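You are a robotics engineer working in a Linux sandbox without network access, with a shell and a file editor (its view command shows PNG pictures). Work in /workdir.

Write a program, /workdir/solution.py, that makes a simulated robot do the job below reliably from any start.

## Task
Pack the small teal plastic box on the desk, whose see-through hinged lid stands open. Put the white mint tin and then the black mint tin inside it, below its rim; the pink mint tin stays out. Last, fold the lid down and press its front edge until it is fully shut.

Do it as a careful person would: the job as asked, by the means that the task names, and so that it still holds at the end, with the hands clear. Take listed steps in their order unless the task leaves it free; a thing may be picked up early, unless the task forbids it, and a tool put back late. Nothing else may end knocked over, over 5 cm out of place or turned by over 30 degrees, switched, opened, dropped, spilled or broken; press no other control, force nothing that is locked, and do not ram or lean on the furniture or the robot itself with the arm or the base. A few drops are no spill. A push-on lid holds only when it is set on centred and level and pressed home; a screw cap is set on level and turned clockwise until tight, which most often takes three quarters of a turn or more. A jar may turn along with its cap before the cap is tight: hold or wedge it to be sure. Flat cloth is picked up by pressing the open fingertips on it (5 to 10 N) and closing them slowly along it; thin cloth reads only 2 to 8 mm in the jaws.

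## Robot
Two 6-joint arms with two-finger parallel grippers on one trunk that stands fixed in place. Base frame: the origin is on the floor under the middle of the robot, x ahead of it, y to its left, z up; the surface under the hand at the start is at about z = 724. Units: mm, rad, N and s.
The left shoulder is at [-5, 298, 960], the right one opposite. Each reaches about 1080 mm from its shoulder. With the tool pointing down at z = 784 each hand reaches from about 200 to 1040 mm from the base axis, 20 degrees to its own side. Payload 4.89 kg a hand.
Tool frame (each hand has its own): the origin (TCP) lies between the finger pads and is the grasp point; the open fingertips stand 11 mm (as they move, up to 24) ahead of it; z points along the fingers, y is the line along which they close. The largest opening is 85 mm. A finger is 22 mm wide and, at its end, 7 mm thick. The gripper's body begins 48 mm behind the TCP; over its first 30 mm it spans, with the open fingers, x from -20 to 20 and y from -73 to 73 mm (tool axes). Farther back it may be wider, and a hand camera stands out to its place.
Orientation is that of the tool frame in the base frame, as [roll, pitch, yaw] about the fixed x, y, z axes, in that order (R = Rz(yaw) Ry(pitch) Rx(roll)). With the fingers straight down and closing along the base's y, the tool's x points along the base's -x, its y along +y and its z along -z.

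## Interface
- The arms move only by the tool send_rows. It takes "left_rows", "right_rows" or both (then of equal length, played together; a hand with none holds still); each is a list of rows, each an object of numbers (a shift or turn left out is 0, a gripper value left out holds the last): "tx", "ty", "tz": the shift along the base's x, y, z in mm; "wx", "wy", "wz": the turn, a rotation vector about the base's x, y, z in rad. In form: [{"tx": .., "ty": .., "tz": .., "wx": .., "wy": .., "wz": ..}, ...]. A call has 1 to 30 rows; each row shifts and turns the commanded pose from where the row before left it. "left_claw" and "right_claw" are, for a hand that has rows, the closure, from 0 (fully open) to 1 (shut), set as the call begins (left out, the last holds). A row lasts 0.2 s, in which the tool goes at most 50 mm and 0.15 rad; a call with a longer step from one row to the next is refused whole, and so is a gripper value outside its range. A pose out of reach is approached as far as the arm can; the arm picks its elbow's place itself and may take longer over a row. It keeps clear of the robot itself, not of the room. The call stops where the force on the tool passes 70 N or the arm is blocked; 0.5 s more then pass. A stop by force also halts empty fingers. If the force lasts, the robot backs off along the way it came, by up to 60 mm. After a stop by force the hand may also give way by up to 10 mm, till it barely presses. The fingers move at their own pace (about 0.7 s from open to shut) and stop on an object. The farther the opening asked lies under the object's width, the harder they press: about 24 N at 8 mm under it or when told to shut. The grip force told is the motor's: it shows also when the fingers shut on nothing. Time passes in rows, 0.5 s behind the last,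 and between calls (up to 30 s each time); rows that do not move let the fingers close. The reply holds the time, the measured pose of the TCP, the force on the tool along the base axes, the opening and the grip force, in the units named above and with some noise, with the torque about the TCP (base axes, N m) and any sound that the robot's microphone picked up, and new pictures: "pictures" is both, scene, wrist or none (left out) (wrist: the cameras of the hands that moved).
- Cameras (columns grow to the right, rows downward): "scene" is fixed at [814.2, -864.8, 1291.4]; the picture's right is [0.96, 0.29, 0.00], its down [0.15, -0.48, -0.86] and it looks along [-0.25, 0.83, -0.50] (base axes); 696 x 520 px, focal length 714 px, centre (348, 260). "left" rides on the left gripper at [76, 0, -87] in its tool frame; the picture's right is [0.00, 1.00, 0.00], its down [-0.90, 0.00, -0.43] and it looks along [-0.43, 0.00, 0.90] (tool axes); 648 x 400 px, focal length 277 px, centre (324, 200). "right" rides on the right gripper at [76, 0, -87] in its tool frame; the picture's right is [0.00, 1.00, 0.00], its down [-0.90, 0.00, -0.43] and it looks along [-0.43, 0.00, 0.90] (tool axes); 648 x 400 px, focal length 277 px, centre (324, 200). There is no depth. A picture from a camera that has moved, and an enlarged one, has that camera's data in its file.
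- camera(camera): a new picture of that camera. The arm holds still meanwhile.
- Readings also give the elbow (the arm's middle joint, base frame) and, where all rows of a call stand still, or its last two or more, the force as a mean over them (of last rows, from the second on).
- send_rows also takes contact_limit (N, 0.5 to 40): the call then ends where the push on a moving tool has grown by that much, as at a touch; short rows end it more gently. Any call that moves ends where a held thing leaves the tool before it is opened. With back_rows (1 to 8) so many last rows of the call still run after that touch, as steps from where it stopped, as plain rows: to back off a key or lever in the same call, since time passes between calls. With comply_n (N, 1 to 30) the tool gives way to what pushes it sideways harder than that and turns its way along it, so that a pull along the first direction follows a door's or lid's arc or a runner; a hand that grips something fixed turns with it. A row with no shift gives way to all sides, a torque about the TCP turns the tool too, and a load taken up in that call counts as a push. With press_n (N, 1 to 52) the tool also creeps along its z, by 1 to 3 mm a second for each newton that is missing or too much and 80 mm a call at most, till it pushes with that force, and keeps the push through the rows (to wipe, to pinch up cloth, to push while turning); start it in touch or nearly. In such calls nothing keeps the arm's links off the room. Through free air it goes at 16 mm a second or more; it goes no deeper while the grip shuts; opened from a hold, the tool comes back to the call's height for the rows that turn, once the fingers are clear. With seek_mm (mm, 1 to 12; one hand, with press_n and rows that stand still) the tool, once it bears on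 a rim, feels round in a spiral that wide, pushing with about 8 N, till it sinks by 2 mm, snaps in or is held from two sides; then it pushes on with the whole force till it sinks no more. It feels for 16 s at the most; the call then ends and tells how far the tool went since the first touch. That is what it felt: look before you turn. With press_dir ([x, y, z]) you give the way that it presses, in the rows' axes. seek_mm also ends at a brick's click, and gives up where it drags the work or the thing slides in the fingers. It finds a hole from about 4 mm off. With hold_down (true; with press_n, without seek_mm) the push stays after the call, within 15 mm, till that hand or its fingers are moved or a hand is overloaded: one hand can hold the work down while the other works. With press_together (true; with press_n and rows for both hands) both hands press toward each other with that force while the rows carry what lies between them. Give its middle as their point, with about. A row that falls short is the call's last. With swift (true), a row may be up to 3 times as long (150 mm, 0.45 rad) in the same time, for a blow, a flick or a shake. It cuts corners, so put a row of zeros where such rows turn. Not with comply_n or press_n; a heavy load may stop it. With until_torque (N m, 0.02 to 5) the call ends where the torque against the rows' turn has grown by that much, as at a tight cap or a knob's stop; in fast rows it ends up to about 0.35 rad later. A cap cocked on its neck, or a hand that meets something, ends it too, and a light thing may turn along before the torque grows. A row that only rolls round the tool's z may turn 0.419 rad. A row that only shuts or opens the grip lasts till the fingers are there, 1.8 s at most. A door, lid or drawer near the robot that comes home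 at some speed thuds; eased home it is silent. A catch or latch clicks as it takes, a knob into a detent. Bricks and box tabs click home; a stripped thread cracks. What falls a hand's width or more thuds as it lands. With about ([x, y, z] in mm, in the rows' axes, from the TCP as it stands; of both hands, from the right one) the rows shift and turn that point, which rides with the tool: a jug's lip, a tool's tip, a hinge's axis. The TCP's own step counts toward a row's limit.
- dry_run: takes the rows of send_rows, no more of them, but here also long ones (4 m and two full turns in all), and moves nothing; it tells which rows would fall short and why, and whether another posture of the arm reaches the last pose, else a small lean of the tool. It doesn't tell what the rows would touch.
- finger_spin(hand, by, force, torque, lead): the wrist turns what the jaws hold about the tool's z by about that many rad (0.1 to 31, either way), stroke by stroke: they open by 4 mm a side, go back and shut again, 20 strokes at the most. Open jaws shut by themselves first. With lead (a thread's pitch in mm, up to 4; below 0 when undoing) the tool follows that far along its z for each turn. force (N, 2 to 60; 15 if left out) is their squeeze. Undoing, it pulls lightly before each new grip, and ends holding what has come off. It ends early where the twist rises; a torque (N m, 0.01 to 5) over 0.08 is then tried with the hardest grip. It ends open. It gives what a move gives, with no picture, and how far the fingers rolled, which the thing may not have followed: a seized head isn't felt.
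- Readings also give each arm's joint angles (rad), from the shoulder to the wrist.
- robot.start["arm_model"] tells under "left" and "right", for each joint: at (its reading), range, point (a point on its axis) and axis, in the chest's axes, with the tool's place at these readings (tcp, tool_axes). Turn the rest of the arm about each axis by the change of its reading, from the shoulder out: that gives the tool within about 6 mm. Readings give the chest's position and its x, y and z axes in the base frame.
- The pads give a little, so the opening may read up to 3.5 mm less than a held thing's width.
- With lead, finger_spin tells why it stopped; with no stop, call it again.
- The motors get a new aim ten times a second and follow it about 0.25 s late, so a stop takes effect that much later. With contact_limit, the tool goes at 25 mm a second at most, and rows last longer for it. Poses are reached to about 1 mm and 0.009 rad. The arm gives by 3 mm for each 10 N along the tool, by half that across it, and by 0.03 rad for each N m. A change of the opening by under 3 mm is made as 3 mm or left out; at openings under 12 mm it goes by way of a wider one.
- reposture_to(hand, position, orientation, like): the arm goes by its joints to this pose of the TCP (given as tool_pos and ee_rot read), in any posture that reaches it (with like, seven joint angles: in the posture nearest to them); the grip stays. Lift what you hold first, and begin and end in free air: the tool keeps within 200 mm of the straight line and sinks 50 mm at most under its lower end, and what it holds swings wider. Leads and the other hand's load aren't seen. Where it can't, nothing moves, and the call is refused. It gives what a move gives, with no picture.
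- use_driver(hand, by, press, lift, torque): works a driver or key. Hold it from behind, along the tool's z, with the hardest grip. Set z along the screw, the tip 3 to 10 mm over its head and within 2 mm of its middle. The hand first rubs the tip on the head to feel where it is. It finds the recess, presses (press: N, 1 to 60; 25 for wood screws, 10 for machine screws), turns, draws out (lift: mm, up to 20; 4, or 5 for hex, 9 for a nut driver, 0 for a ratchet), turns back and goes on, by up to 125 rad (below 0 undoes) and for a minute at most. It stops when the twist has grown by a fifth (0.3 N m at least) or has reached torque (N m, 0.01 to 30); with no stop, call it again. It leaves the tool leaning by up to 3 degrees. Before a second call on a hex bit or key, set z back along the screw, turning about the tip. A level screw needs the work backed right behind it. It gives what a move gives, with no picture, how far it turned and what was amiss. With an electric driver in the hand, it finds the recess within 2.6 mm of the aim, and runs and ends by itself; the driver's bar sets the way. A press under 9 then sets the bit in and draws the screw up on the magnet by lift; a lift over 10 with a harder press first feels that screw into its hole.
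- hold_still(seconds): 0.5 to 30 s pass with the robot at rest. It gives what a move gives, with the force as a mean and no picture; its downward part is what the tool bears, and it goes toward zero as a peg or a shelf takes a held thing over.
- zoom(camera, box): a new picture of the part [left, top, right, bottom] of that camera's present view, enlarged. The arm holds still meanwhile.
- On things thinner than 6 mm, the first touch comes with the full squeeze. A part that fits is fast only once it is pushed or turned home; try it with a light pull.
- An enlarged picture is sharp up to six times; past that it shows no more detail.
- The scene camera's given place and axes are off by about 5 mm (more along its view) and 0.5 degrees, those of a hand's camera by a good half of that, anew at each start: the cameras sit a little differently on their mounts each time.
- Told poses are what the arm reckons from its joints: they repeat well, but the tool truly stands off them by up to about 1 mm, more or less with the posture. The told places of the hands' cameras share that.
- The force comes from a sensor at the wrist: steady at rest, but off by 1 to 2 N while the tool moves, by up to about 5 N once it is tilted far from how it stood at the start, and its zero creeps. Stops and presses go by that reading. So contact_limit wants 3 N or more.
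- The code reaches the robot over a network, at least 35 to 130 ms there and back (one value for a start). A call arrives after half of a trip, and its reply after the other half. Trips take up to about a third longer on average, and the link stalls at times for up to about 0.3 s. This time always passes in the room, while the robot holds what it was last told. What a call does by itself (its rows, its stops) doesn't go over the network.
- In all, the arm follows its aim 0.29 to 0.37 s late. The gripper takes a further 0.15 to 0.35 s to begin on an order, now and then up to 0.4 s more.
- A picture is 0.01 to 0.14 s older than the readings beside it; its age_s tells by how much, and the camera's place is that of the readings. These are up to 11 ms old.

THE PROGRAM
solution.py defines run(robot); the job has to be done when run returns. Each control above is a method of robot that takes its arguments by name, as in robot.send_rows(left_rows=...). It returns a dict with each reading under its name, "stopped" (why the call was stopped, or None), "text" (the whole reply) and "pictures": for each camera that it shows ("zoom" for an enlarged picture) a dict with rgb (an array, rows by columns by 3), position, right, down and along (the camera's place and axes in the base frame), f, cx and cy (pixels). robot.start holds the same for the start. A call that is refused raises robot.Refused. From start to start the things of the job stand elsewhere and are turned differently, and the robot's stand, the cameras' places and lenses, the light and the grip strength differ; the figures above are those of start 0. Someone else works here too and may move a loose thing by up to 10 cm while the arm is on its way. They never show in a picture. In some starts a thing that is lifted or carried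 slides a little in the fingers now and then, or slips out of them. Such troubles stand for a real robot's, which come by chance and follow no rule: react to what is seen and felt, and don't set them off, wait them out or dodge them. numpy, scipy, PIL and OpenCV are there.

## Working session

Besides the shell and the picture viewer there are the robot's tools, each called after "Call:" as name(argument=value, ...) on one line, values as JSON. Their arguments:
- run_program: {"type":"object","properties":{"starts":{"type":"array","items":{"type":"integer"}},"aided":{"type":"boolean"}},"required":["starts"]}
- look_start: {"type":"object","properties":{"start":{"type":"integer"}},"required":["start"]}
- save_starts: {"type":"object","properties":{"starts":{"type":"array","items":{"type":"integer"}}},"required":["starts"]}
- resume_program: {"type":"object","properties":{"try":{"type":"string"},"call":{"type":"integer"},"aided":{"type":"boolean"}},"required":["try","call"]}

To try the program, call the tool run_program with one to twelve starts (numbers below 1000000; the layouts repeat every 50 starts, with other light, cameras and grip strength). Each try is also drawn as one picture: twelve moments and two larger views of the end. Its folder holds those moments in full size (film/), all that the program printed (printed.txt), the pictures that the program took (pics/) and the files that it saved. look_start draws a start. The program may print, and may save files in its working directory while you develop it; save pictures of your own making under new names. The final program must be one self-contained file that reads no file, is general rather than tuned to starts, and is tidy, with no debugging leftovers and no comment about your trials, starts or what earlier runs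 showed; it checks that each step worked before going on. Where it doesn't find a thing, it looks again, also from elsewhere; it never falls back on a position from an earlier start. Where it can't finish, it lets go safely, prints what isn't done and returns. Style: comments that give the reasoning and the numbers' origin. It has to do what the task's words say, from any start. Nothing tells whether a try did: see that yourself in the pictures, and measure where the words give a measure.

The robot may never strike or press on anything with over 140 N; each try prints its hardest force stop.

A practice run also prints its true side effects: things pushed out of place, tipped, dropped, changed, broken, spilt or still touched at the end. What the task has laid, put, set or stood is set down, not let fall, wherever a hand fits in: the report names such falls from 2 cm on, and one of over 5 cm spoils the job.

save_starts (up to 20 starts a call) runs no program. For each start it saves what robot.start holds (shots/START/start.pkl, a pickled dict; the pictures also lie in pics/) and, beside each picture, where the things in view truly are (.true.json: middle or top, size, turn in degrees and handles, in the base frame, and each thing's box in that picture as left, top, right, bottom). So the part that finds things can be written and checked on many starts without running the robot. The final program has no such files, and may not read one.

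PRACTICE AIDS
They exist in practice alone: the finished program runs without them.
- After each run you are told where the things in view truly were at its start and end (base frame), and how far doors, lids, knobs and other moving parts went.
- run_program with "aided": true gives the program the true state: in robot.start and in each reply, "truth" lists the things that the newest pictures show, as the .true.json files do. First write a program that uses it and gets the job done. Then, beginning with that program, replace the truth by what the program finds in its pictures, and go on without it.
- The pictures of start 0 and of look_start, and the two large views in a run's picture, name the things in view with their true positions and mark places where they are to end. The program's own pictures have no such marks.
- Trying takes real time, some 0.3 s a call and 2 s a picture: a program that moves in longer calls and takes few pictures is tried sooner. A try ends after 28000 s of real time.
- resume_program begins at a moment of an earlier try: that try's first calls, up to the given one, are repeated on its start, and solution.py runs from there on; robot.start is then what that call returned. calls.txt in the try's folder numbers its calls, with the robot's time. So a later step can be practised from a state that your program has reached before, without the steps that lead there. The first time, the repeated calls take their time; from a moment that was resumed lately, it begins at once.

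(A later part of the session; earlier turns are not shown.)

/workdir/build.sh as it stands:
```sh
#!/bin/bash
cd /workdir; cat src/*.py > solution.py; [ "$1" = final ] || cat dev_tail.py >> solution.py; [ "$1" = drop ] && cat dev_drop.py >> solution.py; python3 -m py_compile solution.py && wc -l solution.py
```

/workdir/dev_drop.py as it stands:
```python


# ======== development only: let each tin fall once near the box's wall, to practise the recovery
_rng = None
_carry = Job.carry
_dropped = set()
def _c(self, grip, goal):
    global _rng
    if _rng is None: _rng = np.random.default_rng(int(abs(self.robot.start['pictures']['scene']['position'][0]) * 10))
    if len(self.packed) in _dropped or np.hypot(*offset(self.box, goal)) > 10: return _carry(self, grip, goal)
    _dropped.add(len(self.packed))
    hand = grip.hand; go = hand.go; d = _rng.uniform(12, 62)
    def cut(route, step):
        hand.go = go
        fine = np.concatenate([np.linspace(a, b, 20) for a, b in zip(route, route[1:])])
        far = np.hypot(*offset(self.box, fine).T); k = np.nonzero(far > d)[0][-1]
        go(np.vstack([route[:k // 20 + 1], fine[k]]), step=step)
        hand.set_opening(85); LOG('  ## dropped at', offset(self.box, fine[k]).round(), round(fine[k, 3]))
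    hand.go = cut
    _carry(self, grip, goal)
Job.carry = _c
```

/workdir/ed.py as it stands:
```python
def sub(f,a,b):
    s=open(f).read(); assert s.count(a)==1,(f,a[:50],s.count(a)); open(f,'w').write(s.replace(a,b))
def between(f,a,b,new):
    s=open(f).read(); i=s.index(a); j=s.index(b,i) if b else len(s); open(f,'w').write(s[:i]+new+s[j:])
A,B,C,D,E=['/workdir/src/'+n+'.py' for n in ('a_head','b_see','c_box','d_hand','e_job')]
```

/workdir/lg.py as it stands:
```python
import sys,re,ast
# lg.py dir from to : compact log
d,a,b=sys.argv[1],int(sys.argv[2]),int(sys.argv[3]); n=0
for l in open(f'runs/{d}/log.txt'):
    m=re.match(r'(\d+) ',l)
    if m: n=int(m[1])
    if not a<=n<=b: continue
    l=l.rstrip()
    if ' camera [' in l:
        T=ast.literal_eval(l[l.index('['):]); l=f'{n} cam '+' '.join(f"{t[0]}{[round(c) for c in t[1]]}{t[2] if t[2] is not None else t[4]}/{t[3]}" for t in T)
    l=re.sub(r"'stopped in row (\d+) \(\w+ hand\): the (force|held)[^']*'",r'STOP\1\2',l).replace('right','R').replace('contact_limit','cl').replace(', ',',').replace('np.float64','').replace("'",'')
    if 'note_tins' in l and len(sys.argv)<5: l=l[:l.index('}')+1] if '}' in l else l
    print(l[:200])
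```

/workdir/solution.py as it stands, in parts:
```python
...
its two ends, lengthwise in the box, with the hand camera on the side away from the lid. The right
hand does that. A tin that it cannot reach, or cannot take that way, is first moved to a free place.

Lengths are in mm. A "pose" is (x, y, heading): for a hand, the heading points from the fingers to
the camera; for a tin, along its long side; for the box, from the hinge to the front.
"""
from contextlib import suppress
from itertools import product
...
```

Call:
run_program(starts=[5,3,23,37,34,35,36,38,33,29,19,18], aided=true)

```text
start 5: the program ran to its end; ended at 220 s after 112 calls; force stops 0; side effects: none; picture: runs/016_start5/film.png
truly, at the start (base frame, mm): mint tin middle [615.0, -42.0, 732.0], turned -7.0 degrees; buttons box middle [648.0, -202.0, 745.0], turned -106.0 degrees; mint tin middle [748.0, -46.0, 732.0], turned -103.0 degrees; buttons box lid middle [691.0, -215.0, 808.0], turned to 100.0 degrees (shut 0.0, open 110.0); bottle cap middle [760.0, -450.0, 876.0], turned 180.0 degrees; cup lid middle [660.0, 270.0, 894.0], turned 180.0 degrees; drinking bottle middle [760.0, -450.0, 806.0], turned 180.0 degrees; takeaway cup middle [660.0, 270.0, 805.0], turned 180.0 degrees; portable speaker volume dial middle [890.0, -518.0, 796.0], turned to 0.0 degrees (shut 0.0, open 180.0); hair clip jaw middle [751.0, -630.0, 732.0], turned to -0.0 degrees (shut 0.0, open 30.0); hair clip middle [750.0, -630.0, 728.0], turned 180.0 degrees; small card box middle [770.0, 300.0, 767.0], turned -150.0 degrees; portable speaker middle [930.0, -515.0, 754.0], turned -175.0 degrees; computer mouse middle [930.0, -250.0, 746.0], turned -160.0 degrees; portable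 speaker power button middle [990.0, -510.0, 786.0], slid to -0.0 (shut 0.0, open 2.0); mint tin middle [820.0, 50.0, 732.0], turned -160.0 degrees
truly, at the end (base frame, mm): mint tin middle [646.0, -201.0, 736.0], turned -17.0 degrees; buttons box middle [648.0, -202.0, 745.0], turned -107.0 degrees; mint tin middle [647.0, -202.0, 750.0], turned -17.0 degrees; buttons box lid middle [644.0, -201.0, 767.0], turned to -0.0 degrees (shut 0.0, open 110.0); bottle cap middle [760.0, -450.0, 876.0], turned 180.0 degrees; drinking bottle middle [760.0, -450.0, 806.0], turned 180.0 degrees; cup lid middle [660.0, 270.0, 894.0], turned 180.0 degrees; computer mouse middle [930.0, -250.0, 746.0], turned -160.0 degrees; mint tin middle [820.0, 50.0, 732.0], turned -160.0 degrees; takeaway cup middle [660.0, 270.0, 805.0], turned 180.0 degrees; mouse mat middle [940.0, -280.0, 726.0], turned -176.0 degrees; laptop lid middle [986.0, 10.0, 859.0], turned to -0.0 degrees (shut 0.0, open 115.0); laptop middle [987.0, 10.0, 848.0], turned -90.0 degrees; laptop stand middle [979.0, 10.0, 789.0], turned -90.0 degrees
truly, parts that move: buttons box lid turns from 0 (shut) to 110 (open) degrees: 100 at the start, -0 to 100 on the way, -0 at the end; portable speaker volume dial turns from 0 (shut) to 180 (open) degrees: 0 at the start, 0 to 0 on the way, 0 at the end; hair clip jaw turns from 0 (shut) to 30 (open) degrees: -0 at the start, -0 to -0 on the way, -0 at the end; portable speaker power button slides from 0 (shut) to 2 (open) mm: -0 at the start, -0 to -0 on the way, -0 at the end; laptop lid turns from 0 (shut) to 115 (open) degrees: -0 at the start, -0 to -0 on the way, -0 at the end; desk lamp power button slides from 0 (shut) to 2 (open) mm: -0 at the start, -0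 to -0 on the way, -0 at the end
Trying again: stopped in row 10 (right hand): the held thing left the tool; the commanded pose is now the measured one
Trying again: stopped in row 8 (right hand): the held thing left the tool; the commanded pose is now the measured one
Done: both tins are in the box and its lid is shut.

start 3: the program ran to its end; ended at 229 s after 114 calls; force stops 0; side effects: none; picture: runs/016_start3/film.png
truly, at the start (base frame, mm): mint tin middle [704.0, 134.0, 732.0], turned -103.0 degrees; buttons box middle [701.0, -268.0, 745.0], turned -96.0 degrees; mint tin middle [789.0, -202.0, 732.0], turned 176.0 degrees; buttons box lid middle [746.0, -273.0, 808.0], turned to 100.0 degrees (shut 0.0, open 110.0); bottle cap middle [810.0, -450.0, 876.0], turned 180.0 degrees; cup lid middle [710.0, 270.0, 894.0], turned 180.0 degrees; drinking bottle middle [810.0, -450.0, 806.0], turned 180.0 degrees; takeaway cup middle [710.0, 270.0, 805.0], turned 180.0 degrees; hair clip jaw middle [801.0, -630.0, 732.0], turned to -0.0 degrees (shut 0.0, open 30.0); hair clip middle [800.0, -630.0, 728.0], turned 180.0 degrees; portable speaker volume dial middle [940.0, -518.0, 796.0], turned to 0.0 degrees (shut 0.0, open 180.0); small card box middle [820.0, 300.0, 767.0], turned -150.0 degrees; portable speaker middle [980.0, -515.0, 754.0], turned -175.0 degrees; mint tin middle [870.0, 50.0, 732.0], turned -160.0 degrees
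truly, at the end (base frame, mm): mint tin middle [699.0, -266.0, 736.0], turned 173.0 degrees; buttons box middle [701.0, -267.0, 745.0], turned -96.0 degrees; mint tin middle [697.0, -266.0, 750.0], turned 173.0 degrees; buttons box lid middle [697.0, -267.0, 767.0], turned to -0.0 degrees (shut 0.0, open 110.0); bottle cap middle [810.0, -450.0, 876.0], turned 180.0 degrees; drinking bottle middle [810.0, -450.0, 806.0], turned 180.0 degrees; computer mouse middle [980.0, -250.0, 746.0], turned -160.0 degrees; cup lid middle [710.0, 270.0, 894.0], turned 180.0 degrees; mouse mat middle [990.0, -280.0, 726.0], turned -176.0 degrees; portable speaker volume dial middle [940.0, -518.0, 796.0], turned to 0.0 degrees (shut 0.0, open 180.0); takeaway cup middle [710.0, 270.0, 805.0], turned 180.0 degrees; mint tin middle [870.0, 50.0, 732.0], turned -160.0 degrees; portable speaker middle [980.0, -515.0, 754.0], turned -175.0 degrees; hair clip jaw middle [801.0, -630.0, 732.0], turned to -0.0 degrees (shut 0.0, open 30.0); hair clip middle [800.0, -630.0, 728.0], turned 180.0 degrees
truly, parts that move: buttons box lid turns from 0 (shut) to 110 (open) degrees: 100 at the start, 0 to 100 on the way, -0 at the end; hair clip jaw turns from 0 (shut) to 30 (open) degrees: -0 at the start, -0 to -0 on the way, -0 at the end; portable speaker volume dial turns from 0 (shut) to 180 (open) degrees: 0 at the start, 0 to 0 on the way, 0 at the end; portable speaker power button slides from 0 (shut) to 2 (open) mm: -0 at the start, -0 to -0 on the way, -0 at the end; laptop lid turns from 0 (shut) to 115 (open) degrees: -0 at the start, -0 to -0 on the way, -0 at the end; desk lamp power button slides from 0 (shut) to 2 (open) mm: -0 at the start, -0 to -0 on the way, -0 at the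 end
Trying again: stopped in row 23 (right hand): the held thing left the tool; the commanded pose is now the measured one
Done: both tins are in the box and its lid is shut.

start 23: the program ran to its end; ended at 258 s after 134 calls; force stops 0; side effects: none; picture: runs/016_start23/film.png
truly, at the start (base frame, mm): mint tin middle [779.0, 135.0, 732.0], turned 90.0 degrees; buttons box middle [816.0, -270.0, 745.0], turned 173.0 degrees; mint tin middle [774.0, -16.0, 732.0], turned -148.0 degrees; buttons box lid middle [811.0, -315.0, 808.0], turned to 100.0 degrees (shut 0.0, open 110.0); cup lid middle [710.0, 320.0, 894.0], turned 180.0 degrees; takeaway cup middle [710.0, 320.0, 805.0], turned 180.0 degrees; bottle cap middle [810.0, -400.0, 876.0], turned 180.0 degrees; drinking bottle middle [810.0, -400.0, 806.0], turned 180.0 degrees; small card box middle [820.0, 350.0, 767.0], turned -150.0 degrees; mint tin middle [870.0, 100.0, 732.0], turned -160.0 degrees
truly, at the end (base frame, mm): mint tin middle [818.0, -267.0, 736.0], turned 83.0 degrees; buttons box middle [817.0, -270.0, 745.0], turned 173.0 degrees; mint tin middle [817.0, -267.0, 750.0], turned -97.0 degrees; buttons box lid middle [817.0, -266.0, 767.0], turned to -0.0 degrees (shut 0.0, open 110.0); bottle cap middle [810.0, -400.0, 876.0], turned 180.0 degrees; drinking bottle middle [810.0, -400.0, 806.0], turned 180.0 degrees; computer mouse middle [980.0, -200.0, 746.0], turned -160.0 degrees; mouse mat middle [990.0, -230.0, 726.0], turned -176.0 degrees; portable speaker volume dial middle [940.0, -468.0, 796.0], turned to 0.0 degrees (shut 0.0, open 180.0); cup lid middle [710.0, 320.0, 894.0], turned 180.0 degrees; portable speaker middle [980.0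, -465.0, 754.0], turned -175.0 degrees; portable speaker power button middle [1040.0, -460.0, 786.0], slid to -0.0 (shut 0.0, open 2.0); takeaway cup middle [710.0, 320.0, 805.0], turned 180.0 degrees; laptop lid middle [1036.0, 60.0, 859.0], turned to -0.0 degrees (shut 0.0, open 115.0); laptop middle [1037.0, 60.0, 848.0], turned -90.0 degrees; lens rinse bottle middle [1140.0, -380.0, 807.0], turned -100.0 degrees
truly, parts that move: buttons box lid turns from 0 (shut) to 110 (open) degrees: 100 at the start, -0 to 100 on the way, -0 at the end; portable speaker volume dial turns from 0 (shut) to 180 (open) degrees: 0 at the start, 0 to 0 on the way, 0 at the end; portable speaker power button slides from 0 (shut) to 2 (open) mm: -0 at the start, -0 to -0 on the way, -0 at the end; hair clip jaw turns from 0 (shut) to 30 (open) degrees: -0 at the start, -0 to -0 on the way, -0 at the end; laptop lid turns from 0 (shut) to 115 (open) degrees: -0 at the start, -0 to -0 on the way, -0 at the end; desk lamp power button slides from 0 (shut) to 2 (open) mm: -0 at the start, -0 to -0 on the way, -0 at the end
Trying again: the white tin isn't seen where it lay
Done: both tins are in the box and its lid is shut.

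start 37: the program ran to its end; ended at 308 s after 151 calls; force stops 0; side effects: none; picture: runs/016_start37/film.png
truly, at the start (base frame, mm): mint tin middle [702.0, 127.0, 732.0], turned -107.0 degrees; buttons box middle [718.0, -330.0, 745.0], turned 140.0 degrees; mint tin middle [724.0, 6.0, 732.0], turned 86.0 degrees; buttons box lid middle [689.0, -364.0, 808.0], turned to 100.0 degrees (shut 0.0, open 110.0); bottle cap middle [760.0, -450.0, 876.0], turned 180.0 degrees; cup lid middle [660.0, 270.0, 894.0], turned 180.0 degrees; drinking bottle middle [760.0, -450.0, 806.0], turned 180.0 degrees; takeaway cup middle [660.0, 270.0, 805.0], turned 180.0 degrees; portable speaker volume dial middle [890.0, -518.0, 796.0], turned to 0.0 degrees (shut 0.0, open 180.0); mint tin middle [820.0, 50.0, 732.0], turned -160.0 degrees
truly, at the end (base frame, mm): mint tin middle [721.0, -328.0, 736.0], turned -130.0 degrees; buttons box middle [718.0, -330.0, 745.0], turned 140.0 degrees; mint tin middle [720.0, -328.0, 750.0], turned 50.0 degrees; buttons box lid middle [721.0, -327.0, 767.0], turned to -0.0 degrees (shut 0.0, open 110.0); bottle cap middle [760.0, -450.0, 876.0], turned 180.0 degrees; drinking bottle middle [760.0, -450.0, 806.0], turned 180.0 degrees; computer mouse middle [930.0, -250.0, 746.0], turned -160.0 degrees; mouse mat middle [940.0, -280.0, 726.0], turned -176.0 degrees; cup lid middle [660.0, 270.0, 894.0], turned 180.0 degrees; portable speaker middle [930.0, -515.0, 754.0], turned -175.0 degrees; takeaway cup middle [660.0, 270.0, 805.0], turned 180.0 degrees; lens rinse bottle middle [1090.0, -430.0, 807.0], turned -100.0 degrees; laptop lid middle [986.0, 10.0, 859.0], turned to -0.0 degrees (shut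 0.0, open 115.0); laptop middle [987.0, 10.0, 848.0], turned -90.0 degrees; laptop stand middle [979.0, 10.0, 789.0], turned -90.0 degrees; mint tin middle [820.0, 50.0, 732.0], turned -160.0 degrees
truly, parts that move: buttons box lid turns from 0 (shut) to 110 (open) degrees: 100 at the start, -0 to 100 on the way, -0 at the end; portable speaker volume dial turns from 0 (shut) to 180 (open) degrees: 0 at the start, 0 to 0 on the way, 0 at the end; portable speaker power button slides from 0 (shut) to 2 (open) mm: -0 at the start, -0 to -0 on the way, -0 at the end; laptop lid turns from 0 (shut) to 115 (open) degrees: -0 at the start, -0 to -0 on the way, -0 at the end; hair clip jaw turns from 0 (shut) to 30 (open) degrees: -0 at the start, -0 to -0 on the way, -0 at the end; desk lamp power button slides from 0 (shut) to 2 (open) mm: -0 at the start, -0 to -0 on the way, -0 at the end; kettle switch turns from 0 (shut) to 14 (open) degrees: 0 at the start, 0 to 0 on the way, 0 at the end
Trying again: the white tin lies elsewhere than thought
Trying again: stopped in row 7 (right hand): the held thing left the tool; the commanded pose is now the measured one
Trying again: stopped in row 15 (right hand): the held thing left the tool; the commanded pose is now the measured one
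Done: both tins are in the box and its lid is shut.

start 34: the program ran to its end; ended at 193 s after 94 calls; force stops 0; side effects: none; picture: runs/016_start34/film.png
truly, at the start (base frame, mm): mint tin middle [684.0, 98.0, 732.0], turned -103.0 degrees; buttons box middle [640.0, -66.0, 745.0], turned 101.0 degrees; mint tin middle [786.0, -106.0, 732.0], turned -100.0 degrees; buttons box lid middle [596.0, -75.0, 808.0], turned to 100.0 degrees (shut 0.0, open 110.0); bottle cap middle [760.0, -400.0, 876.0], turned 180.0 degrees; cup lid middle [660.0, 320.0, 894.0], turned 180.0 degrees; takeaway cup middle [660.0, 320.0, 805.0], turned 180.0 degrees; drinking bottle middle [760.0, -400.0, 806.0], turned 180.0 degrees; portable speaker volume dial middle [890.0, -469.0, 796.0], turned to 0.0 degrees (shut 0.0, open 180.0); small card box middle [770.0, 350.0, 767.0], turned -150.0 degrees; mint tin middle [820.0, 100.0, 732.0], turned -160.0 degrees; computer mouse middle [930.0, -200.0, 746.0], turned -160.0 degrees; hair clip jaw middle [750.0, -580.0, 732.0], turned to -0.0 degrees (shut 0.0, open 30.0); hair clip middle [750.0, -580.0, 728.0], turned 180.0 degrees; portable speaker middle [930.0, -465.0, 754.0], turned -175.0 degrees; mouse mat middle [940.0, -230.0, 726.0], turned -176.0 degrees
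truly, at the end (base frame, mm): mint tin middle [644.0, -64.0, 736.0], turned 12.0 degrees; buttons box middle [640.0, -65.0, 745.0], turned 102.0 degrees; mint tin middle [644.0, -64.0, 750.0], turned 11.0 degrees; buttons box lid middle [644.0, -64.0, 767.0], turned to -0.0 degrees (shut 0.0, open 110.0); mint tin middle [820.0, 100.0, 732.0], turned -160.0 degrees; cup lid middle [660.0, 320.0, 894.0], turned 180.0 degrees; laptop lid middle [986.0, 60.0, 859.0], turned to -0.0 degrees (shut 0.0, open 115.0); bottle cap middle [760.0, -400.0, 876.0], turned 180.0 degrees; laptop middle [987.0, 60.0, 848.0], turned -90.0 degrees; laptop stand middle [979.0, 60.0, 789.0], turned -90.0 degrees; computer mouse middle [930.0, -200.0, 746.0], turned -160.0 degrees; takeaway cup middle [660.0, 320.0, 805.0], turned 180.0 degrees; drinking bottle middle [760.0, -400.0, 806.0], turned 180.0 degrees; mouse mat middle [940.0, -231.0, 726.0], turned -176.0 degrees
truly, parts that move: buttons box lid turns from 0 (shut) to 110 (open) degrees: 100 at the start, -0 to 100 on the way, -0 at the end; portable speaker volume dial turns from 0 (shut) to 180 (open) degrees: 0 at the start, 0 to 0 on the way, 0 at the end; hair clip jaw turns from 0 (shut) to 30 (open) degrees: -0 at the start, -0 to -0 on the way, -0 at the end; portable speaker power button slides from 0 (shut) to 2 (open) mm: -0 at the start, -0 to -0 on the way, -0 at the end; laptop lid turns from 0 (shut) to 115 (open) degrees: -0 at the start, -0 to -0 on the way, -0 at the end; desk lamp power button slides from 0 (shut) to 2 (open) mm: -0 at the start, -0 to -0 on the way, -0 at the end
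Trying again: the white tin isn't seen where it lay
Done: both tins are in the box and its lid is shut.

start 35: the program ran to its end; ended at 237 s after 114 calls; force stops 0; side effects: none; picture: runs/016_start35/film.png
truly, at the start (base frame, mm): mint tin middle [653.0, -31.0, 732.0], turned 96.0 degrees; buttons box middle [695.0, -215.0, 745.0], turned 81.0 degrees; mint tin middle [790.0, -79.0, 732.0], turned 143.0 degrees; buttons box lid middle [650.0, -208.0, 808.0], turned to 100.0 degrees (shut 0.0, open 110.0); cup lid middle [660.0, 270.0, 894.0], turned 180.0 degrees; takeaway cup middle [660.0, 270.0, 805.0], turned 180.0 degrees; bottle cap middle [760.0, -450.0, 876.0], turned 180.0 degrees; drinking bottle middle [760.0, -450.0, 806.0], turned 180.0 degrees; mint tin middle [820.0, 50.0, 732.0], turned -160.0 degrees; small card box middle [770.0, 300.0, 767.0], turned -150.0 degrees
truly, at the end (base frame, mm): mint tin middle [698.0, -217.0, 736.0], turned 170.0 degrees; buttons box middle [695.0, -216.0, 745.0], turned 81.0 degrees; mint tin middle [698.0, -217.0, 750.0], turned -9.0 degrees; buttons box lid middle [699.0, -217.0, 767.0], turned to -0.0 degrees (shut 0.0, open 110.0); bottle cap middle [760.0, -450.0, 876.0], turned 180.0 degrees; drinking bottle middle [760.0, -450.0, 806.0], turned 180.0 degrees; mouse mat middle [940.0, -280.0, 726.0], turned -176.0 degrees; cup lid middle [660.0, 270.0, 894.0], turned 180.0 degrees; mint tin middle [820.0, 50.0, 732.0], turned -160.0 degrees; laptop lid middle [986.0, 10.0, 859.0], turned to -0.0 degrees (shut 0.0, open 115.0); laptop middle [987.0, 10.0, 848.0], turned -90.0 degrees; laptop stand middle [979.0, 10.0, 789.0], turned -90.0 degrees; portable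 speaker volume dial middle [890.0, -519.0, 796.0], turned to 0.0 degrees (shut 0.0, open 180.0); takeaway cup middle [660.0, 270.0, 805.0], turned 180.0 degrees; portable speaker middle [930.0, -515.0, 754.0], turned -175.0 degrees; portable speaker power button middle [990.0, -510.0, 786.0], slid to -0.0 (shut 0.0, open 2.0)
truly, parts that move: buttons box lid turns from 0 (shut) to 110 (open) degrees: 100 at the start, -0 to 100 on the way, -0 at the end; portable speaker volume dial turns from 0 (shut) to 180 (open) degrees: 0 at the start, 0 to 0 on the way, 0 at the end; portable speaker power button slides from 0 (shut) to 2 (open) mm: -0 at the start, -0 to -0 on the way, -0 at the end; hair clip jaw turns from 0 (shut) to 30 (open) degrees: -0 at the start, -0 to -0 on the way, -0 at the end; laptop lid turns from 0 (shut) to 115 (open) degrees: -0 at the start, -0 to -0 on the way, -0 at the end; desk lamp power button slides from 0 (shut) to 2 (open) mm: -0 at the start, -0 to -0 on the way, -0 at the end
Trying again: the white tin isn't seen where it lay
Trying again: stopped in row 18 (right hand): the held thing left the tool; the commanded pose is now the measured one
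Done: both tins are in the box and its lid is shut.

start 36: the program ran to its end; ended at 146 s after 74 calls; force stops 0; side effects: none; picture: runs/016_start36/film.png
truly, at the start (base frame, mm): mint tin middle [696.0, 188.0, 732.0], turned 63.0 degrees; buttons box middle [758.0, -111.0, 745.0], turned -90.0 degrees; mint tin middle [724.0, 61.0, 732.0], turned 83.0 degrees; buttons box lid middle [803.0, -111.0, 808.0], turned to 100.0 degrees (shut 0.0, open 110.0); cup lid middle [710.0, 320.0, 894.0], turned 180.0 degrees; bottle cap middle [810.0, -400.0, 876.0], turned 180.0 degrees; takeaway cup middle [710.0, 320.0, 805.0], turned 180.0 degrees; drinking bottle middle [810.0, -400.0, 806.0], turned 180.0 degrees; small card box middle [820.0, 350.0, 767.0], turned -150.0 degrees; mint tin middle [870.0, 100.0, 732.0], turned -160.0 degrees; portable speaker volume dial middle [940.0, -469.0, 796.0], turned to 0.0 degrees (shut 0.0, open 180.0)
truly, at the end (base frame, mm): mint tin middle [756.0, -111.0, 736.0], turned 0.0 degrees; buttons box middle [758.0, -111.0, 745.0], turned -90.0 degrees; mint tin middle [756.0, -110.0, 750.0], turned 0.0 degrees; buttons box lid middle [754.0, -111.0, 767.0], turned to -0.0 degrees (shut 0.0, open 110.0); bottle cap middle [810.0, -400.0, 876.0], turned 180.0 degrees; mint tin middle [870.0, 100.0, 732.0], turned -160.0 degrees; computer mouse middle [980.0, -200.0, 746.0], turned -160.0 degrees; drinking bottle middle [810.0, -400.0, 806.0], turned 180.0 degrees; cup lid middle [710.0, 320.0, 894.0], turned 180.0 degrees; laptop lid middle [1036.0, 60.0, 859.0], turned to -0.0 degrees (shut 0.0, open 115.0); mouse mat middle [990.0, -230.0, 726.0], turned -176.0 degrees; laptop middle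 [1037.0, 60.0, 848.0], turned -90.0 degrees; laptop stand middle [1029.0, 60.0, 789.0], turned -90.0 degrees; takeaway cup middle [710.0, 320.0, 805.0], turned 180.0 degrees; portable speaker volume dial middle [940.0, -469.0, 796.0], turned to 0.0 degrees (shut 0.0, open 180.0)
truly, parts that move: buttons box lid turns from 0 (shut) to 110 (open) degrees: 100 at the start, -0 to 100 on the way, -0 at the end; portable speaker volume dial turns from 0 (shut) to 180 (open) degrees: 0 at the start, 0 to 0 on the way, 0 at the end; hair clip jaw turns from 0 (shut) to 30 (open) degrees: -0 at the start, -0 to -0 on the way, -0 at the end; portable speaker power button slides from 0 (shut) to 2 (open) mm: -0 at the start, -0 to -0 on the way, -0 at the end; laptop lid turns from 0 (shut) to 115 (open) degrees: -0 at the start, -0 to -0 on the way, -0 at the end; desk lamp head turns from 0 (shut) to 60 (open) degrees: 48 at the start, 48 to 48 on the way, 48 at the end; desk lamp power button slides from 0 (shut) to 2 (open) mm: -0 at the start, -0 to -0 on the way, -0 at the end
Done: both tins are in the box and its lid is shut.

start 38: the program ran to its end; ended at 170 s after 90 calls; force stops 0; side effects: none; picture: runs/016_start38/film.png
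truly, at the start (base frame, mm): mint tin middle [622.0, 20.0, 732.0], turned 4.0 degrees; buttons box middle [689.0, -221.0, 745.0], turned -156.0 degrees; mint tin middle [729.0, 8.0, 732.0], turned 12.0 degrees; buttons box lid middle [707.0, -262.0, 808.0], turned to 100.0 degrees (shut 0.0, open 110.0); bottle cap middle [760.0, -450.0, 876.0], turned 180.0 degrees; drinking bottle middle [760.0, -450.0, 806.0], turned 180.0 degrees; cup lid middle [660.0, 270.0, 894.0], turned 180.0 degrees; takeaway cup middle [660.0, 270.0, 805.0], turned 180.0 degrees; portable speaker volume dial middle [890.0, -518.0, 796.0], turned to 0.0 degrees (shut 0.0, open 180.0); hair clip jaw middle [751.0, -630.0, 732.0], turned to -0.0 degrees (shut 0.0, open 30.0); hair clip middle [750.0, -630.0, 728.0], turned 180.0 degrees; computer mouse middle [930.0, -250.0, 746.0], turned -160.0 degrees; portable speaker middle [930.0, -515.0, 754.0], turned -175.0 degrees; mouse mat middle [940.0, -280.0, 726.0], turned -176.0 degrees; portable speaker power button middle [990.0, -510.0, 786.0], slid to -0.0 (shut 0.0, open 2.0); small card box middle [770.0, 300.0, 767.0], turned -150.0 degrees
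truly, at the end (base frame, mm): mint tin middle [688.0, -218.0, 736.0], turned -66.0 degrees; buttons box middle [689.0, -221.0, 745.0], turned -156.0 degrees; mint tin middle [687.0, -218.0, 750.0], turned -66.0 degrees; buttons box lid middle [687.0, -217.0, 767.0], turned to -0.0 degrees (shut 0.0, open 110.0); bottle cap middle [760.0, -450.0, 876.0], turned 180.0 degrees; drinking bottle middle [760.0, -450.0, 806.0], turned 180.0 degrees; computer mouse middle [930.0, -250.0, 746.0], turned -160.0 degrees; cup lid middle [660.0, 270.0, 894.0], turned 180.0 degrees; mouse mat middle [940.0, -280.0, 726.0], turned -176.0 degrees; mint tin middle [820.0, 50.0, 732.0], turned -160.0 degrees; laptop lid middle [986.0, 10.0, 859.0], turned to -0.0 degrees (shut 0.0, open 115.0); laptop middle [987.0, 10.0, 848.0], turned -90.0 degrees; takeaway cup middle [660.0, 270.0, 805.0], turned 180.0 degrees; laptop stand middle [979.0, 10.0, 789.0], turned -90.0 degrees; portable speaker volume dial middle [890.0, -518.0, 796.0], turned to 0.0 degrees (shut 0.0, open 180.0); portable speaker middle [930.0, -515.0, 754.0], turned -175.0 degrees
truly, parts that move: buttons box lid turns from 0 (shut) to 110 (open) degrees: 100 at the start, -0 to 100 on the way, -0 at the end; portable speaker volume dial turns from 0 (shut) to 180 (open) degrees: 0 at the start, 0 to 0 on the way, 0 at the end; hair clip jaw turns from 0 (shut) to 30 (open) degrees: -0 at the start, -0 to -0 on the way, -0 at the end; portable speaker power button slides from 0 (shut) to 2 (open) mm: -0 at the start, -0 to -0 on the way, -0 at the end; laptop lid turns from 0 (shut) to 115 (open) degrees: -0 at the start, -0 to -0 on the way, -0 at the end; desk lamp head turns from 0 (shut) to 60 (open) degrees: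 48 at the start, 48 to 48 on the way, 48 at the end; desk lamp power button slides from 0 (shut) to 2 (open) mm: -0 at the start, -0 to -0 on the way, -0 at the end
Trying again: the white tin isn't seen where it lay
Done: both tins are in the box and its lid is shut.

start 33: the program ran to its end; ended at 157 s after 76 calls; force stops 0; side effects: none; picture: runs/016_start33/film.png
truly, at the start (base frame, mm): mint tin middle [627.0, 127.0, 732.0], turned 87.0 degrees; buttons box middle [718.0, -257.0, 745.0], turned 34.0 degrees; mint tin middle [691.0, -42.0, 732.0], turned 115.0 degrees; buttons box lid middle [693.0, -220.0, 808.0], turned to 100.0 degrees (shut 0.0, open 110.0); bottle cap middle [760.0, -450.0, 876.0], turned 180.0 degrees; cup lid middle [660.0, 270.0, 894.0], turned 180.0 degrees; drinking bottle middle [760.0, -450.0, 806.0], turned 180.0 degrees; takeaway cup middle [660.0, 270.0, 805.0], turned 180.0 degrees; portable speaker volume dial middle [890.0, -519.0, 796.0], turned to 0.0 degrees (shut 0.0, open 180.0); small card box middle [770.0, 300.0, 767.0], turned -150.0 degrees; mint tin middle [820.0, 50.0, 732.0], turned -160.0 degrees; hair clip jaw middle [750.0, -630.0, 732.0], turned to -0.0 degrees (shut 0.0, open 30.0); hair clip middle [750.0, -630.0, 728.0], turned 180.0 degrees; desk lamp head middle [950.0, 285.0, 1045.0], turned to 48.0 degrees (shut 0.0, open 60.0); portable speaker middle [930.0, -515.0, 754.0], turned -175.0 degrees
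truly, at the end (base frame, mm): mint tin middle [721.0, -261.0, 736.0], turned 124.0 degrees; buttons box middle [718.0, -258.0, 745.0], turned 34.0 degrees; mint tin middle [720.0, -261.0, 750.0], turned 123.0 degrees; buttons box lid middle [720.0, -261.0, 767.0], turned to -0.0 degrees (shut 0.0, open 110.0); bottle cap middle [760.0, -450.0, 876.0], turned 180.0 degrees; drinking bottle middle [760.0, -450.0, 806.0], turned 180.0 degrees; computer mouse middle [930.0, -250.0, 746.0], turned -160.0 degrees; mouse mat middle [940.0, -280.0, 726.0], turned -176.0 degrees; portable speaker volume dial middle [890.0, -519.0, 796.0], turned to 0.0 degrees (shut 0.0, open 180.0); cup lid middle [660.0, 270.0, 894.0], turned 180.0 degrees; portable speaker middle [930.0, -515.0, 754.0], turned -175.0 degrees; portable speaker power button middle [990.0, -510.0, 786.0], slid to -0.0 (shut 0.0, open 2.0); takeaway cup middle [660.0, 270.0, 805.0], turned 180.0 degrees; laptop lid middle [986.0, 10.0, 859.0], turned to -0.0 degrees (shut 0.0, open 115.0); laptop middle [987.0, 10.0, 848.0], turned -90.0 degrees; laptop stand middle [979.0, 10.0, 789.0], turned -90.0 degrees
truly, parts that move: buttons box lid turns from 0 (shut) to 110 (open) degrees: 100 at the start, -0 to 100 on the way, -0 at the end; portable speaker volume dial turns from 0 (shut) to 180 (open) degrees: 0 at the start, 0 to 0 on the way, 0 at the end; hair clip jaw turns from 0 (shut) to 30 (open) degrees: -0 at the start, -0 to -0 on the way, -0 at the end; desk lamp head turns from 0 (shut) to 60 (open) degrees: 48 at the start, 48 to 48 on the way, 48 at the end; portable speaker power button slides from 0 (shut) to 2 (open) mm: -0 at the start, -0 to -0 on the way, -0 at the end; laptop lid turns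 from 0 (shut) to 115 (open) degrees: -0 at the start, -0 to -0 on the way, -0 at the end; desk lamp power button slides from 0 (shut) to 2 (open) mm: -0 at the start, -0 to -0 on the way, -0 at the end
Done: both tins are in the box and its lid is shut.

start 29: the program ran to its end; ended at 161 s after 78 calls; force stops 0; side effects: none; picture: runs/016_start29/film.png
truly, at the start (base frame, mm): mint tin middle [633.0, -15.0, 732.0], turned 161.0 degrees; buttons box middle [722.0, -329.0, 745.0], turned 31.0 degrees; mint tin middle [681.0, -198.0, 732.0], turned 46.0 degrees; buttons box lid middle [698.0, -291.0, 808.0], turned to 100.0 degrees (shut 0.0, open 110.0); cup lid middle [660.0, 220.0, 894.0], turned 180.0 degrees; bottle cap middle [760.0, -500.0, 876.0], turned 180.0 degrees; takeaway cup middle [660.0, 220.0, 805.0], turned 180.0 degrees; drinking bottle middle [760.0, -500.0, 806.0], turned 180.0 degrees; mint tin middle [820.0, 0.0, 732.0], turned -160.0 degrees
truly, at the end (base frame, mm): mint tin middle [724.0, -332.0, 736.0], turned 121.0 degrees; buttons box middle [722.0, -329.0, 745.0], turned 32.0 degrees; mint tin middle [724.0, -332.0, 750.0], turned -58.0 degrees; buttons box lid middle [725.0, -332.0, 767.0], turned to -0.0 degrees (shut 0.0, open 110.0); bottle cap middle [760.0, -500.0, 876.0], turned 180.0 degrees; drinking bottle middle [760.0, -500.0, 806.0], turned 180.0 degrees; computer mouse middle [930.0, -300.0, 746.0], turned -160.0 degrees; mouse mat middle [940.0, -330.0, 726.0], turned -176.0 degrees; portable speaker volume dial middle [890.0, -568.0, 796.0], turned to 0.0 degrees (shut 0.0, open 180.0); portable speaker middle [930.0, -565.0, 754.0], turned -175.0 degrees; cup lid middle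 [660.0, 220.0, 894.0], turned 180.0 degrees; portable speaker power button middle [990.0, -560.0, 786.0], slid to -0.0 (shut 0.0, open 2.0); laptop lid middle [986.0, -40.0, 859.0], turned to -0.0 degrees (shut 0.0, open 115.0); laptop middle [987.0, -40.0, 848.0], turned -90.0 degrees; takeaway cup middle [660.0, 220.0, 805.0], turned 180.0 degrees; laptop stand middle [979.0, -40.0, 789.0], turned -90.0 degrees
truly, parts that move: buttons box lid turns from 0 (shut) to 110 (open) degrees: 100 at the start, -0 to 100 on the way, -0 at the end; portable speaker volume dial turns from 0 (shut) to 180 (open) degrees: 0 at the start, 0 to 0 on the way, 0 at the end; portable speaker power button slides from 0 (shut) to 2 (open) mm: -0 at the start, -0 to -0 on the way, -0 at the end; laptop lid turns from 0 (shut) to 115 (open) degrees: -0 at the start, -0 to -0 on the way, -0 at the end; hair clip jaw turns from 0 (shut) to 30 (open) degrees: -0 at the start, -0 to -0 on the way, -0 at the end; desk lamp head turns from 0 (shut) to 60 (open) degrees: 48 at the start, 48 to 48 on the way, 48 at the end; desk lamp power button slides from 0 (shut) to 2 (open) mm: -0 at the start, -0 to -0 on the way, -0 at the end
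Done: both tins are in the box and its lid is shut.

start 19: the program ran to its end; ended at 199 s after 96 calls; force stops 0; side effects: none; picture: runs/016_start19/film.png
truly, at the start (base frame, mm): mint tin middle [648.0, 49.0, 732.0], turned -89.0 degrees; buttons box middle [724.0, -235.0, 745.0], turned 44.0 degrees; mint tin middle [735.0, -47.0, 732.0], turned 24.0 degrees; buttons box lid middle [693.0, -203.0, 808.0], turned to 100.0 degrees (shut 0.0, open 110.0); cup lid middle [660.0, 220.0, 894.0], turned 180.0 degrees; bottle cap middle [760.0, -500.0, 876.0], turned 180.0 degrees; takeaway cup middle [660.0, 220.0, 805.0], turned 180.0 degrees; drinking bottle middle [760.0, -500.0, 806.0], turned 180.0 degrees; small card box middle [770.0, 250.0, 767.0], turned -150.0 degrees; mint tin middle [820.0, 0.0, 732.0], turned -160.0 degrees; portable speaker volume dial middle [890.0, -568.0, 796.0], turned to 0.0 degrees (shut 0.0, open 180.0)
truly, at the end (base frame, mm): mint tin middle [728.0, -236.0, 736.0], turned -46.0 degrees; buttons box middle [725.0, -235.0, 745.0], turned 44.0 degrees; mint tin middle [728.0, -237.0, 750.0], turned 134.0 degrees; buttons box lid middle [728.0, -238.0, 767.0], turned to -0.0 degrees (shut 0.0, open 110.0); bottle cap middle [760.0, -500.0, 876.0], turned 180.0 degrees; computer mouse middle [930.0, -300.0, 746.0], turned -160.0 degrees; drinking bottle middle [760.0, -500.0, 806.0], turned 180.0 degrees; mouse mat middle [940.0, -330.0, 726.0], turned -176.0 degrees; laptop lid middle [986.0, -40.0, 859.0], turned to -0.0 degrees (shut 0.0, open 115.0); laptop middle [987.0, -40.0, 848.0], turned -90.0 degrees; mint tin middle [820.0, 0.0, 732.0], turned -160.0 degrees; laptop stand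 middle [979.0, -40.0, 789.0], turned -90.0 degrees; cup lid middle [660.0, 220.0, 894.0], turned 180.0 degrees; takeaway cup middle [660.0, 220.0, 805.0], turned 180.0 degrees; portable speaker middle [930.0, -565.0, 754.0], turned -175.0 degrees; portable speaker power button middle [990.0, -560.0, 786.0], slid to -0.0 (shut 0.0, open 2.0)
truly, parts that move: buttons box lid turns from 0 (shut) to 110 (open) degrees: 100 at the start, -0 to 100 on the way, -0 at the end; portable speaker volume dial turns from 0 (shut) to 180 (open) degrees: 0 at the start, 0 to 0 on the way, 0 at the end; portable speaker power button slides from 0 (shut) to 2 (open) mm: -0 at the start, -0 to -0 on the way, -0 at the end; laptop lid turns from 0 (shut) to 115 (open) degrees: -0 at the start, -0 to -0 on the way, -0 at the end; hair clip jaw turns from 0 (shut) to 30 (open) degrees: -0 at the start, -0 to -0 on the way, -0 at the end; desk lamp power button slides from 0 (shut) to 2 (open) mm: -0 at the start, -0 to -0 on the way, -0 at the end
Trying again: the white tin isn't seen where it lay
Done: both tins are in the box and its lid is shut.

start 18: the program ran to its end; ended at 158 s after 76 calls; force stops 0; side effects: none; picture: runs/016_start18/film.png
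truly, at the start (base frame, mm): mint tin middle [695.0, 35.0, 732.0], turned 52.0 degrees; buttons box middle [724.0, -365.0, 745.0], turned 20.0 degrees; mint tin middle [775.0, -70.0, 732.0], turned -160.0 degrees; buttons box lid middle [709.0, -323.0, 808.0], turned to 100.0 degrees (shut 0.0, open 110.0); cup lid middle [710.0, 220.0, 894.0], turned 180.0 degrees; takeaway cup middle [710.0, 220.0, 805.0], turned 180.0 degrees; bottle cap middle [810.0, -500.0, 876.0], turned 180.0 degrees; drinking bottle middle [810.0, -500.0, 806.0], turned 180.0 degrees; small card box middle [820.0, 250.0, 767.0], turned -150.0 degrees; mint tin middle [870.0, 0.0, 732.0], turned -160.0 degrees
truly, at the end (base frame, mm): mint tin middle [726.0, -369.0, 736.0], turned 110.0 degrees; buttons box middle [725.0, -365.0, 745.0], turned 20.0 degrees; mint tin middle [726.0, -369.0, 750.0], turned -71.0 degrees; buttons box lid middle [726.0, -369.0, 767.0], turned to -0.0 degrees (shut 0.0, open 110.0); bottle cap middle [810.0, -500.0, 876.0], turned 180.0 degrees; drinking bottle middle [810.0, -500.0, 806.0], turned 180.0 degrees; computer mouse middle [980.0, -300.0, 746.0], turned -160.0 degrees; hair clip jaw middle [801.0, -680.0, 732.0], turned to -0.0 degrees (shut 0.0, open 30.0); hair clip middle [800.0, -680.0, 728.0], turned 180.0 degrees; mouse mat middle [990.0, -330.0, 726.0], turned -176.0 degrees; portable speaker middle [980.0, -565.0, 754.0], turned -175.0 degrees; cup lid middle [710.0, 220.0, 894.0], turned 180.0 degrees; portable speaker power button middle [1040.0, -560.0, 786.0], slid to -0.0 (shut 0.0, open 2.0); takeaway cup middle [710.0, 220.0, 805.0], turned 180.0 degrees
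truly, parts that move: buttons box lid turns from 0 (shut) to 110 (open) degrees: 100 at the start, -0 to 100 on the way, -0 at the end; portable speaker power button slides from 0 (shut) to 2 (open) mm: -0 at the start, -0 to -0 on the way, -0 at the end; laptop lid turns from 0 (shut) to 115 (open) degrees: -0 at the start, -0 to -0 on the way, -0 at the end; hair clip jaw turns from 0 (shut) to 30 (open) degrees: -0 at the start, -0 to -0 on the way, -0 at the end; desk lamp power button slides from 0 (shut) to 2 (open) mm: -0 at the start, -0 to -0 on the way, -0 at the end; portable speaker volume dial turns from 0 (shut) to 180 (open) degrees: 0 at the start, 0 to 0 on the way, 0 at the end
Done: both tins are in the box and its lid is shut.
```

View /workdir/runs/016_start37/film.png

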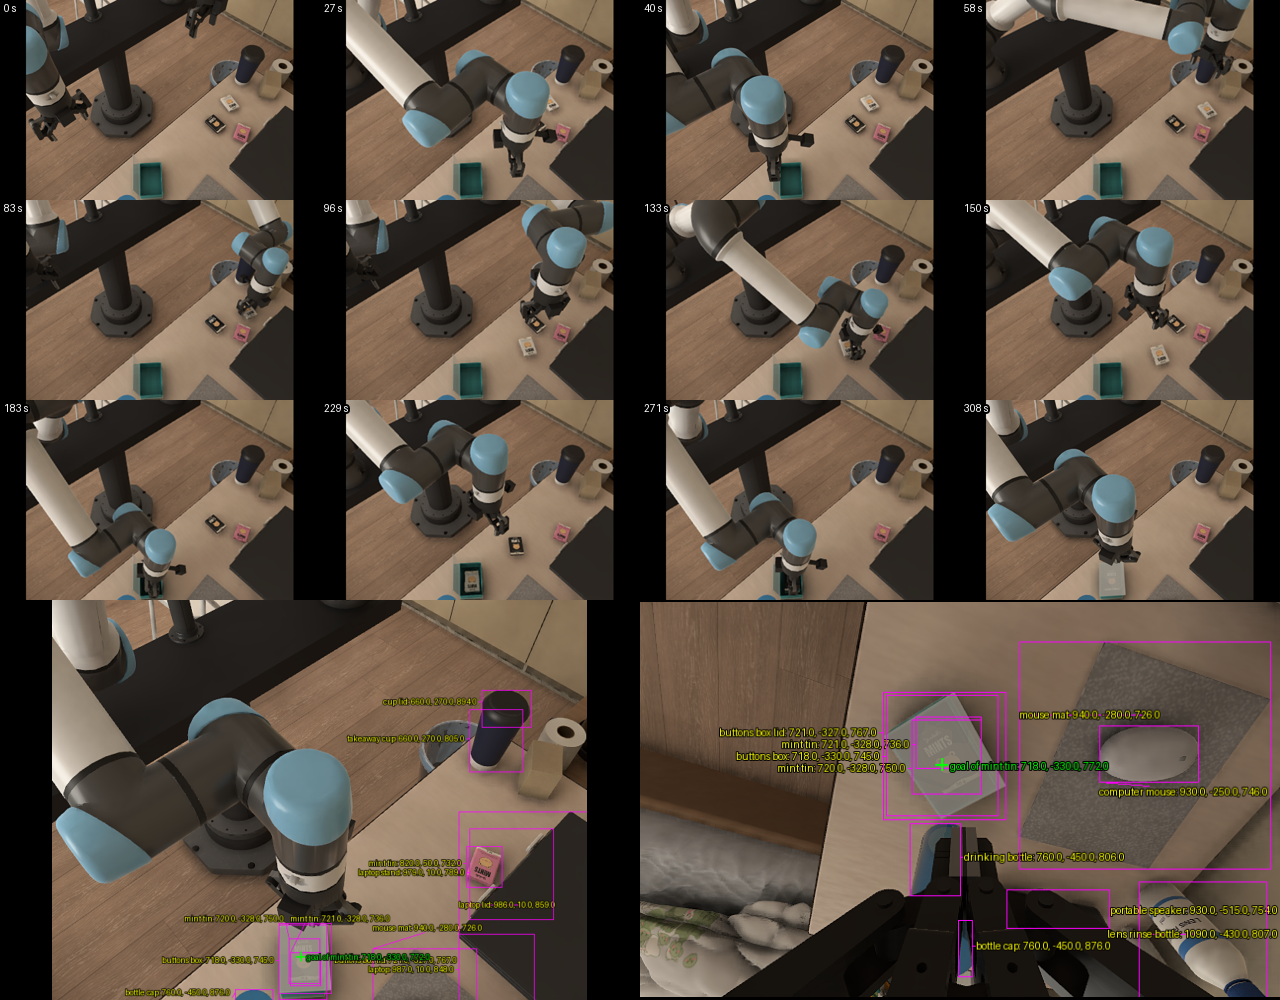

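```bash
cd /workdir && for s in 5 3 37 35; do echo "-- $s"; python3 lg.py 016_start$s 0 999 | grep -A0 "held\]\|== lie\|way_\|feels" | cut -c1-130; done; ./build.sh final; grep -n "info\|LOG\|truth\|open(\|pickle" solution.py; python3 - <<'EOF'
import ast,re
src=open('/workdir/solution.py').read(); t=ast.parse(src)
names=[n.name for n in ast.walk(t) if isinstance(n,(ast.FunctionDef,ast.ClassDef))]+[x.id for n in t.body if isinstance(n,ast.Assign) for y in n.targets for x in ast.walk(y) if isinstance(x,ast.Name)]+[a.asname or a.name for n in t.body if isinstance(n,(ast.Import,ast.ImportFrom)) for a in n.names]
print('used once:',[n for n in names if len(re.findall(r'\b'+n+r'\b',src))<2])
EOF
```

```text
-- 5
30 R 13 {} t 56.6 [644.1,-146.9,800.0] [3.136,0.105,2.86] F [1.4,-0.6,-0.2] w 58.4 0.1 j6 0.524 [STOP10held]
--
  == lie white False ([659.5,-92.4,732.6],5)
--
49 R 14 {} t 93.0 [644.6,-35.6,773.1] [3.138,0.005,1.162] F [1.3,-0.4,0.1] w 38.4 0.0 j6 2.37 [STOP8held]
--
  == lie white False ([650.5,-54.7,730.1],4)
--
  == lie white False ([645.4,-201.6,735.8],3)
--
  == lie black False ([646.7,-201.9,749.3],0)
-- 3
30 R 30 {} t 60.5 [699.3,-107.9,773.0] [3.138,0.106,3.028] F [0.1,0.2,-0.2] w 58.4 0.0 j6 0.387 [STOP23held]
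--
  == lie white False ([705.7,-34.4,731.0],3)
--
  == lie white False ([697.5,-266.6,734.6],4)
--
  == lie black False ([717.3,-105.6,731.3],1)
--
  == lie black False ([696.5,-266.5,749.1],0)
-- 37
  == lie white False ([773.2,150.0,731.5],3)
--
  == lie white False ([765.9,-90.3,731.6],0)
--
68 R 16 {} t 139.1 [762.2,-194.5,775.2] [3.141,0.1,1.016] F [0.0,0.0,0.4] w 58.3 0.1 j6 2.281 [STOP7held]
--
  == lie white False ([767.5,-137.1,731.0],1)
--
  == lie white False ([720.0,-328.4,735.1],1)
--
110 R 23 {} t 224.1 [740.9,-193.0,767.8] [3.14,0.103,0.87] F [-0.1,-0.1,-0.2] w 58.0 0.1 j6 2.433 [STOP15held]
--
  == lie black False ([734.6,-120.9,731.7],2)
--
  == lie black False ([719.7,-328.6,749.3],0)
-- 35
  == lie white False ([719.4,39.3,730.4],2)
--
47 R 24 {} t 95.3 [730.9,-106.1,799.8] [-3.136,0.103,-0.154] F [-0.1,0.1,0.2] w 58.5 0.1 j6 -2.749 [STOP18held]
--
  == lie white False ([696.5,-50.8,730.3],3)
--
  == lie white False ([697.1,-217.7,734.3],2)
--
  == lie black False ([697.8,-217.0,749.0],0)
1174 solution.py
used once: []
```

```bash
cd /workdir && python3 - <<'EOF'
from ed import *
sub(A,'''hand does that. A tin that it cannot reach, or cannot take that way, is first moved to a free place.
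''','''hand does that. A tin that it cannot reach, or cannot take that way, is first moved to a free place.

The hand's camera surveys the desk and is calibrated on the tins' print. Each tin is looked at again
just before the grip, set down by touch, and then has to be seen lying flat in the box. The lid is
folded along its arc and pressed until it clicks; its height is felt afterwards.
''')
EOF
./build.sh final; head -16 solution.py; awk 'length>120' solution.py | wc -l; md5sum solution.py
```

```text
1178 solution.py
"""Pack the white and then the black mint tin into the teal box and shut its lid.

The box is 104 x 69 mm inside and a finger is 14 mm thick, so a tin only goes in when it is held by
its two ends, lengthwise in the box, with the hand camera on the side away from the lid. The right
hand does that. A tin that it cannot reach, or cannot take that way, is first moved to a free place.

The hand's camera surveys the desk and is calibrated on the tins' print. Each tin is looked at again
just before the grip, set down by touch, and then has to be seen lying flat in the box. The lid is
folded along its arc and pressed until it clicks; its height is felt afterwards.

Lengths are in mm. A "pose" is (x, y, heading): for a hand, the heading points from the fingers to
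the camera; for a tin, along its long side; for the box, from the hinge to the front.
"""
from contextlib import suppress
from itertools import product
from typing import NamedTuple
0
0289b3b9df45ec141799223f3af01c84  solution.py
```

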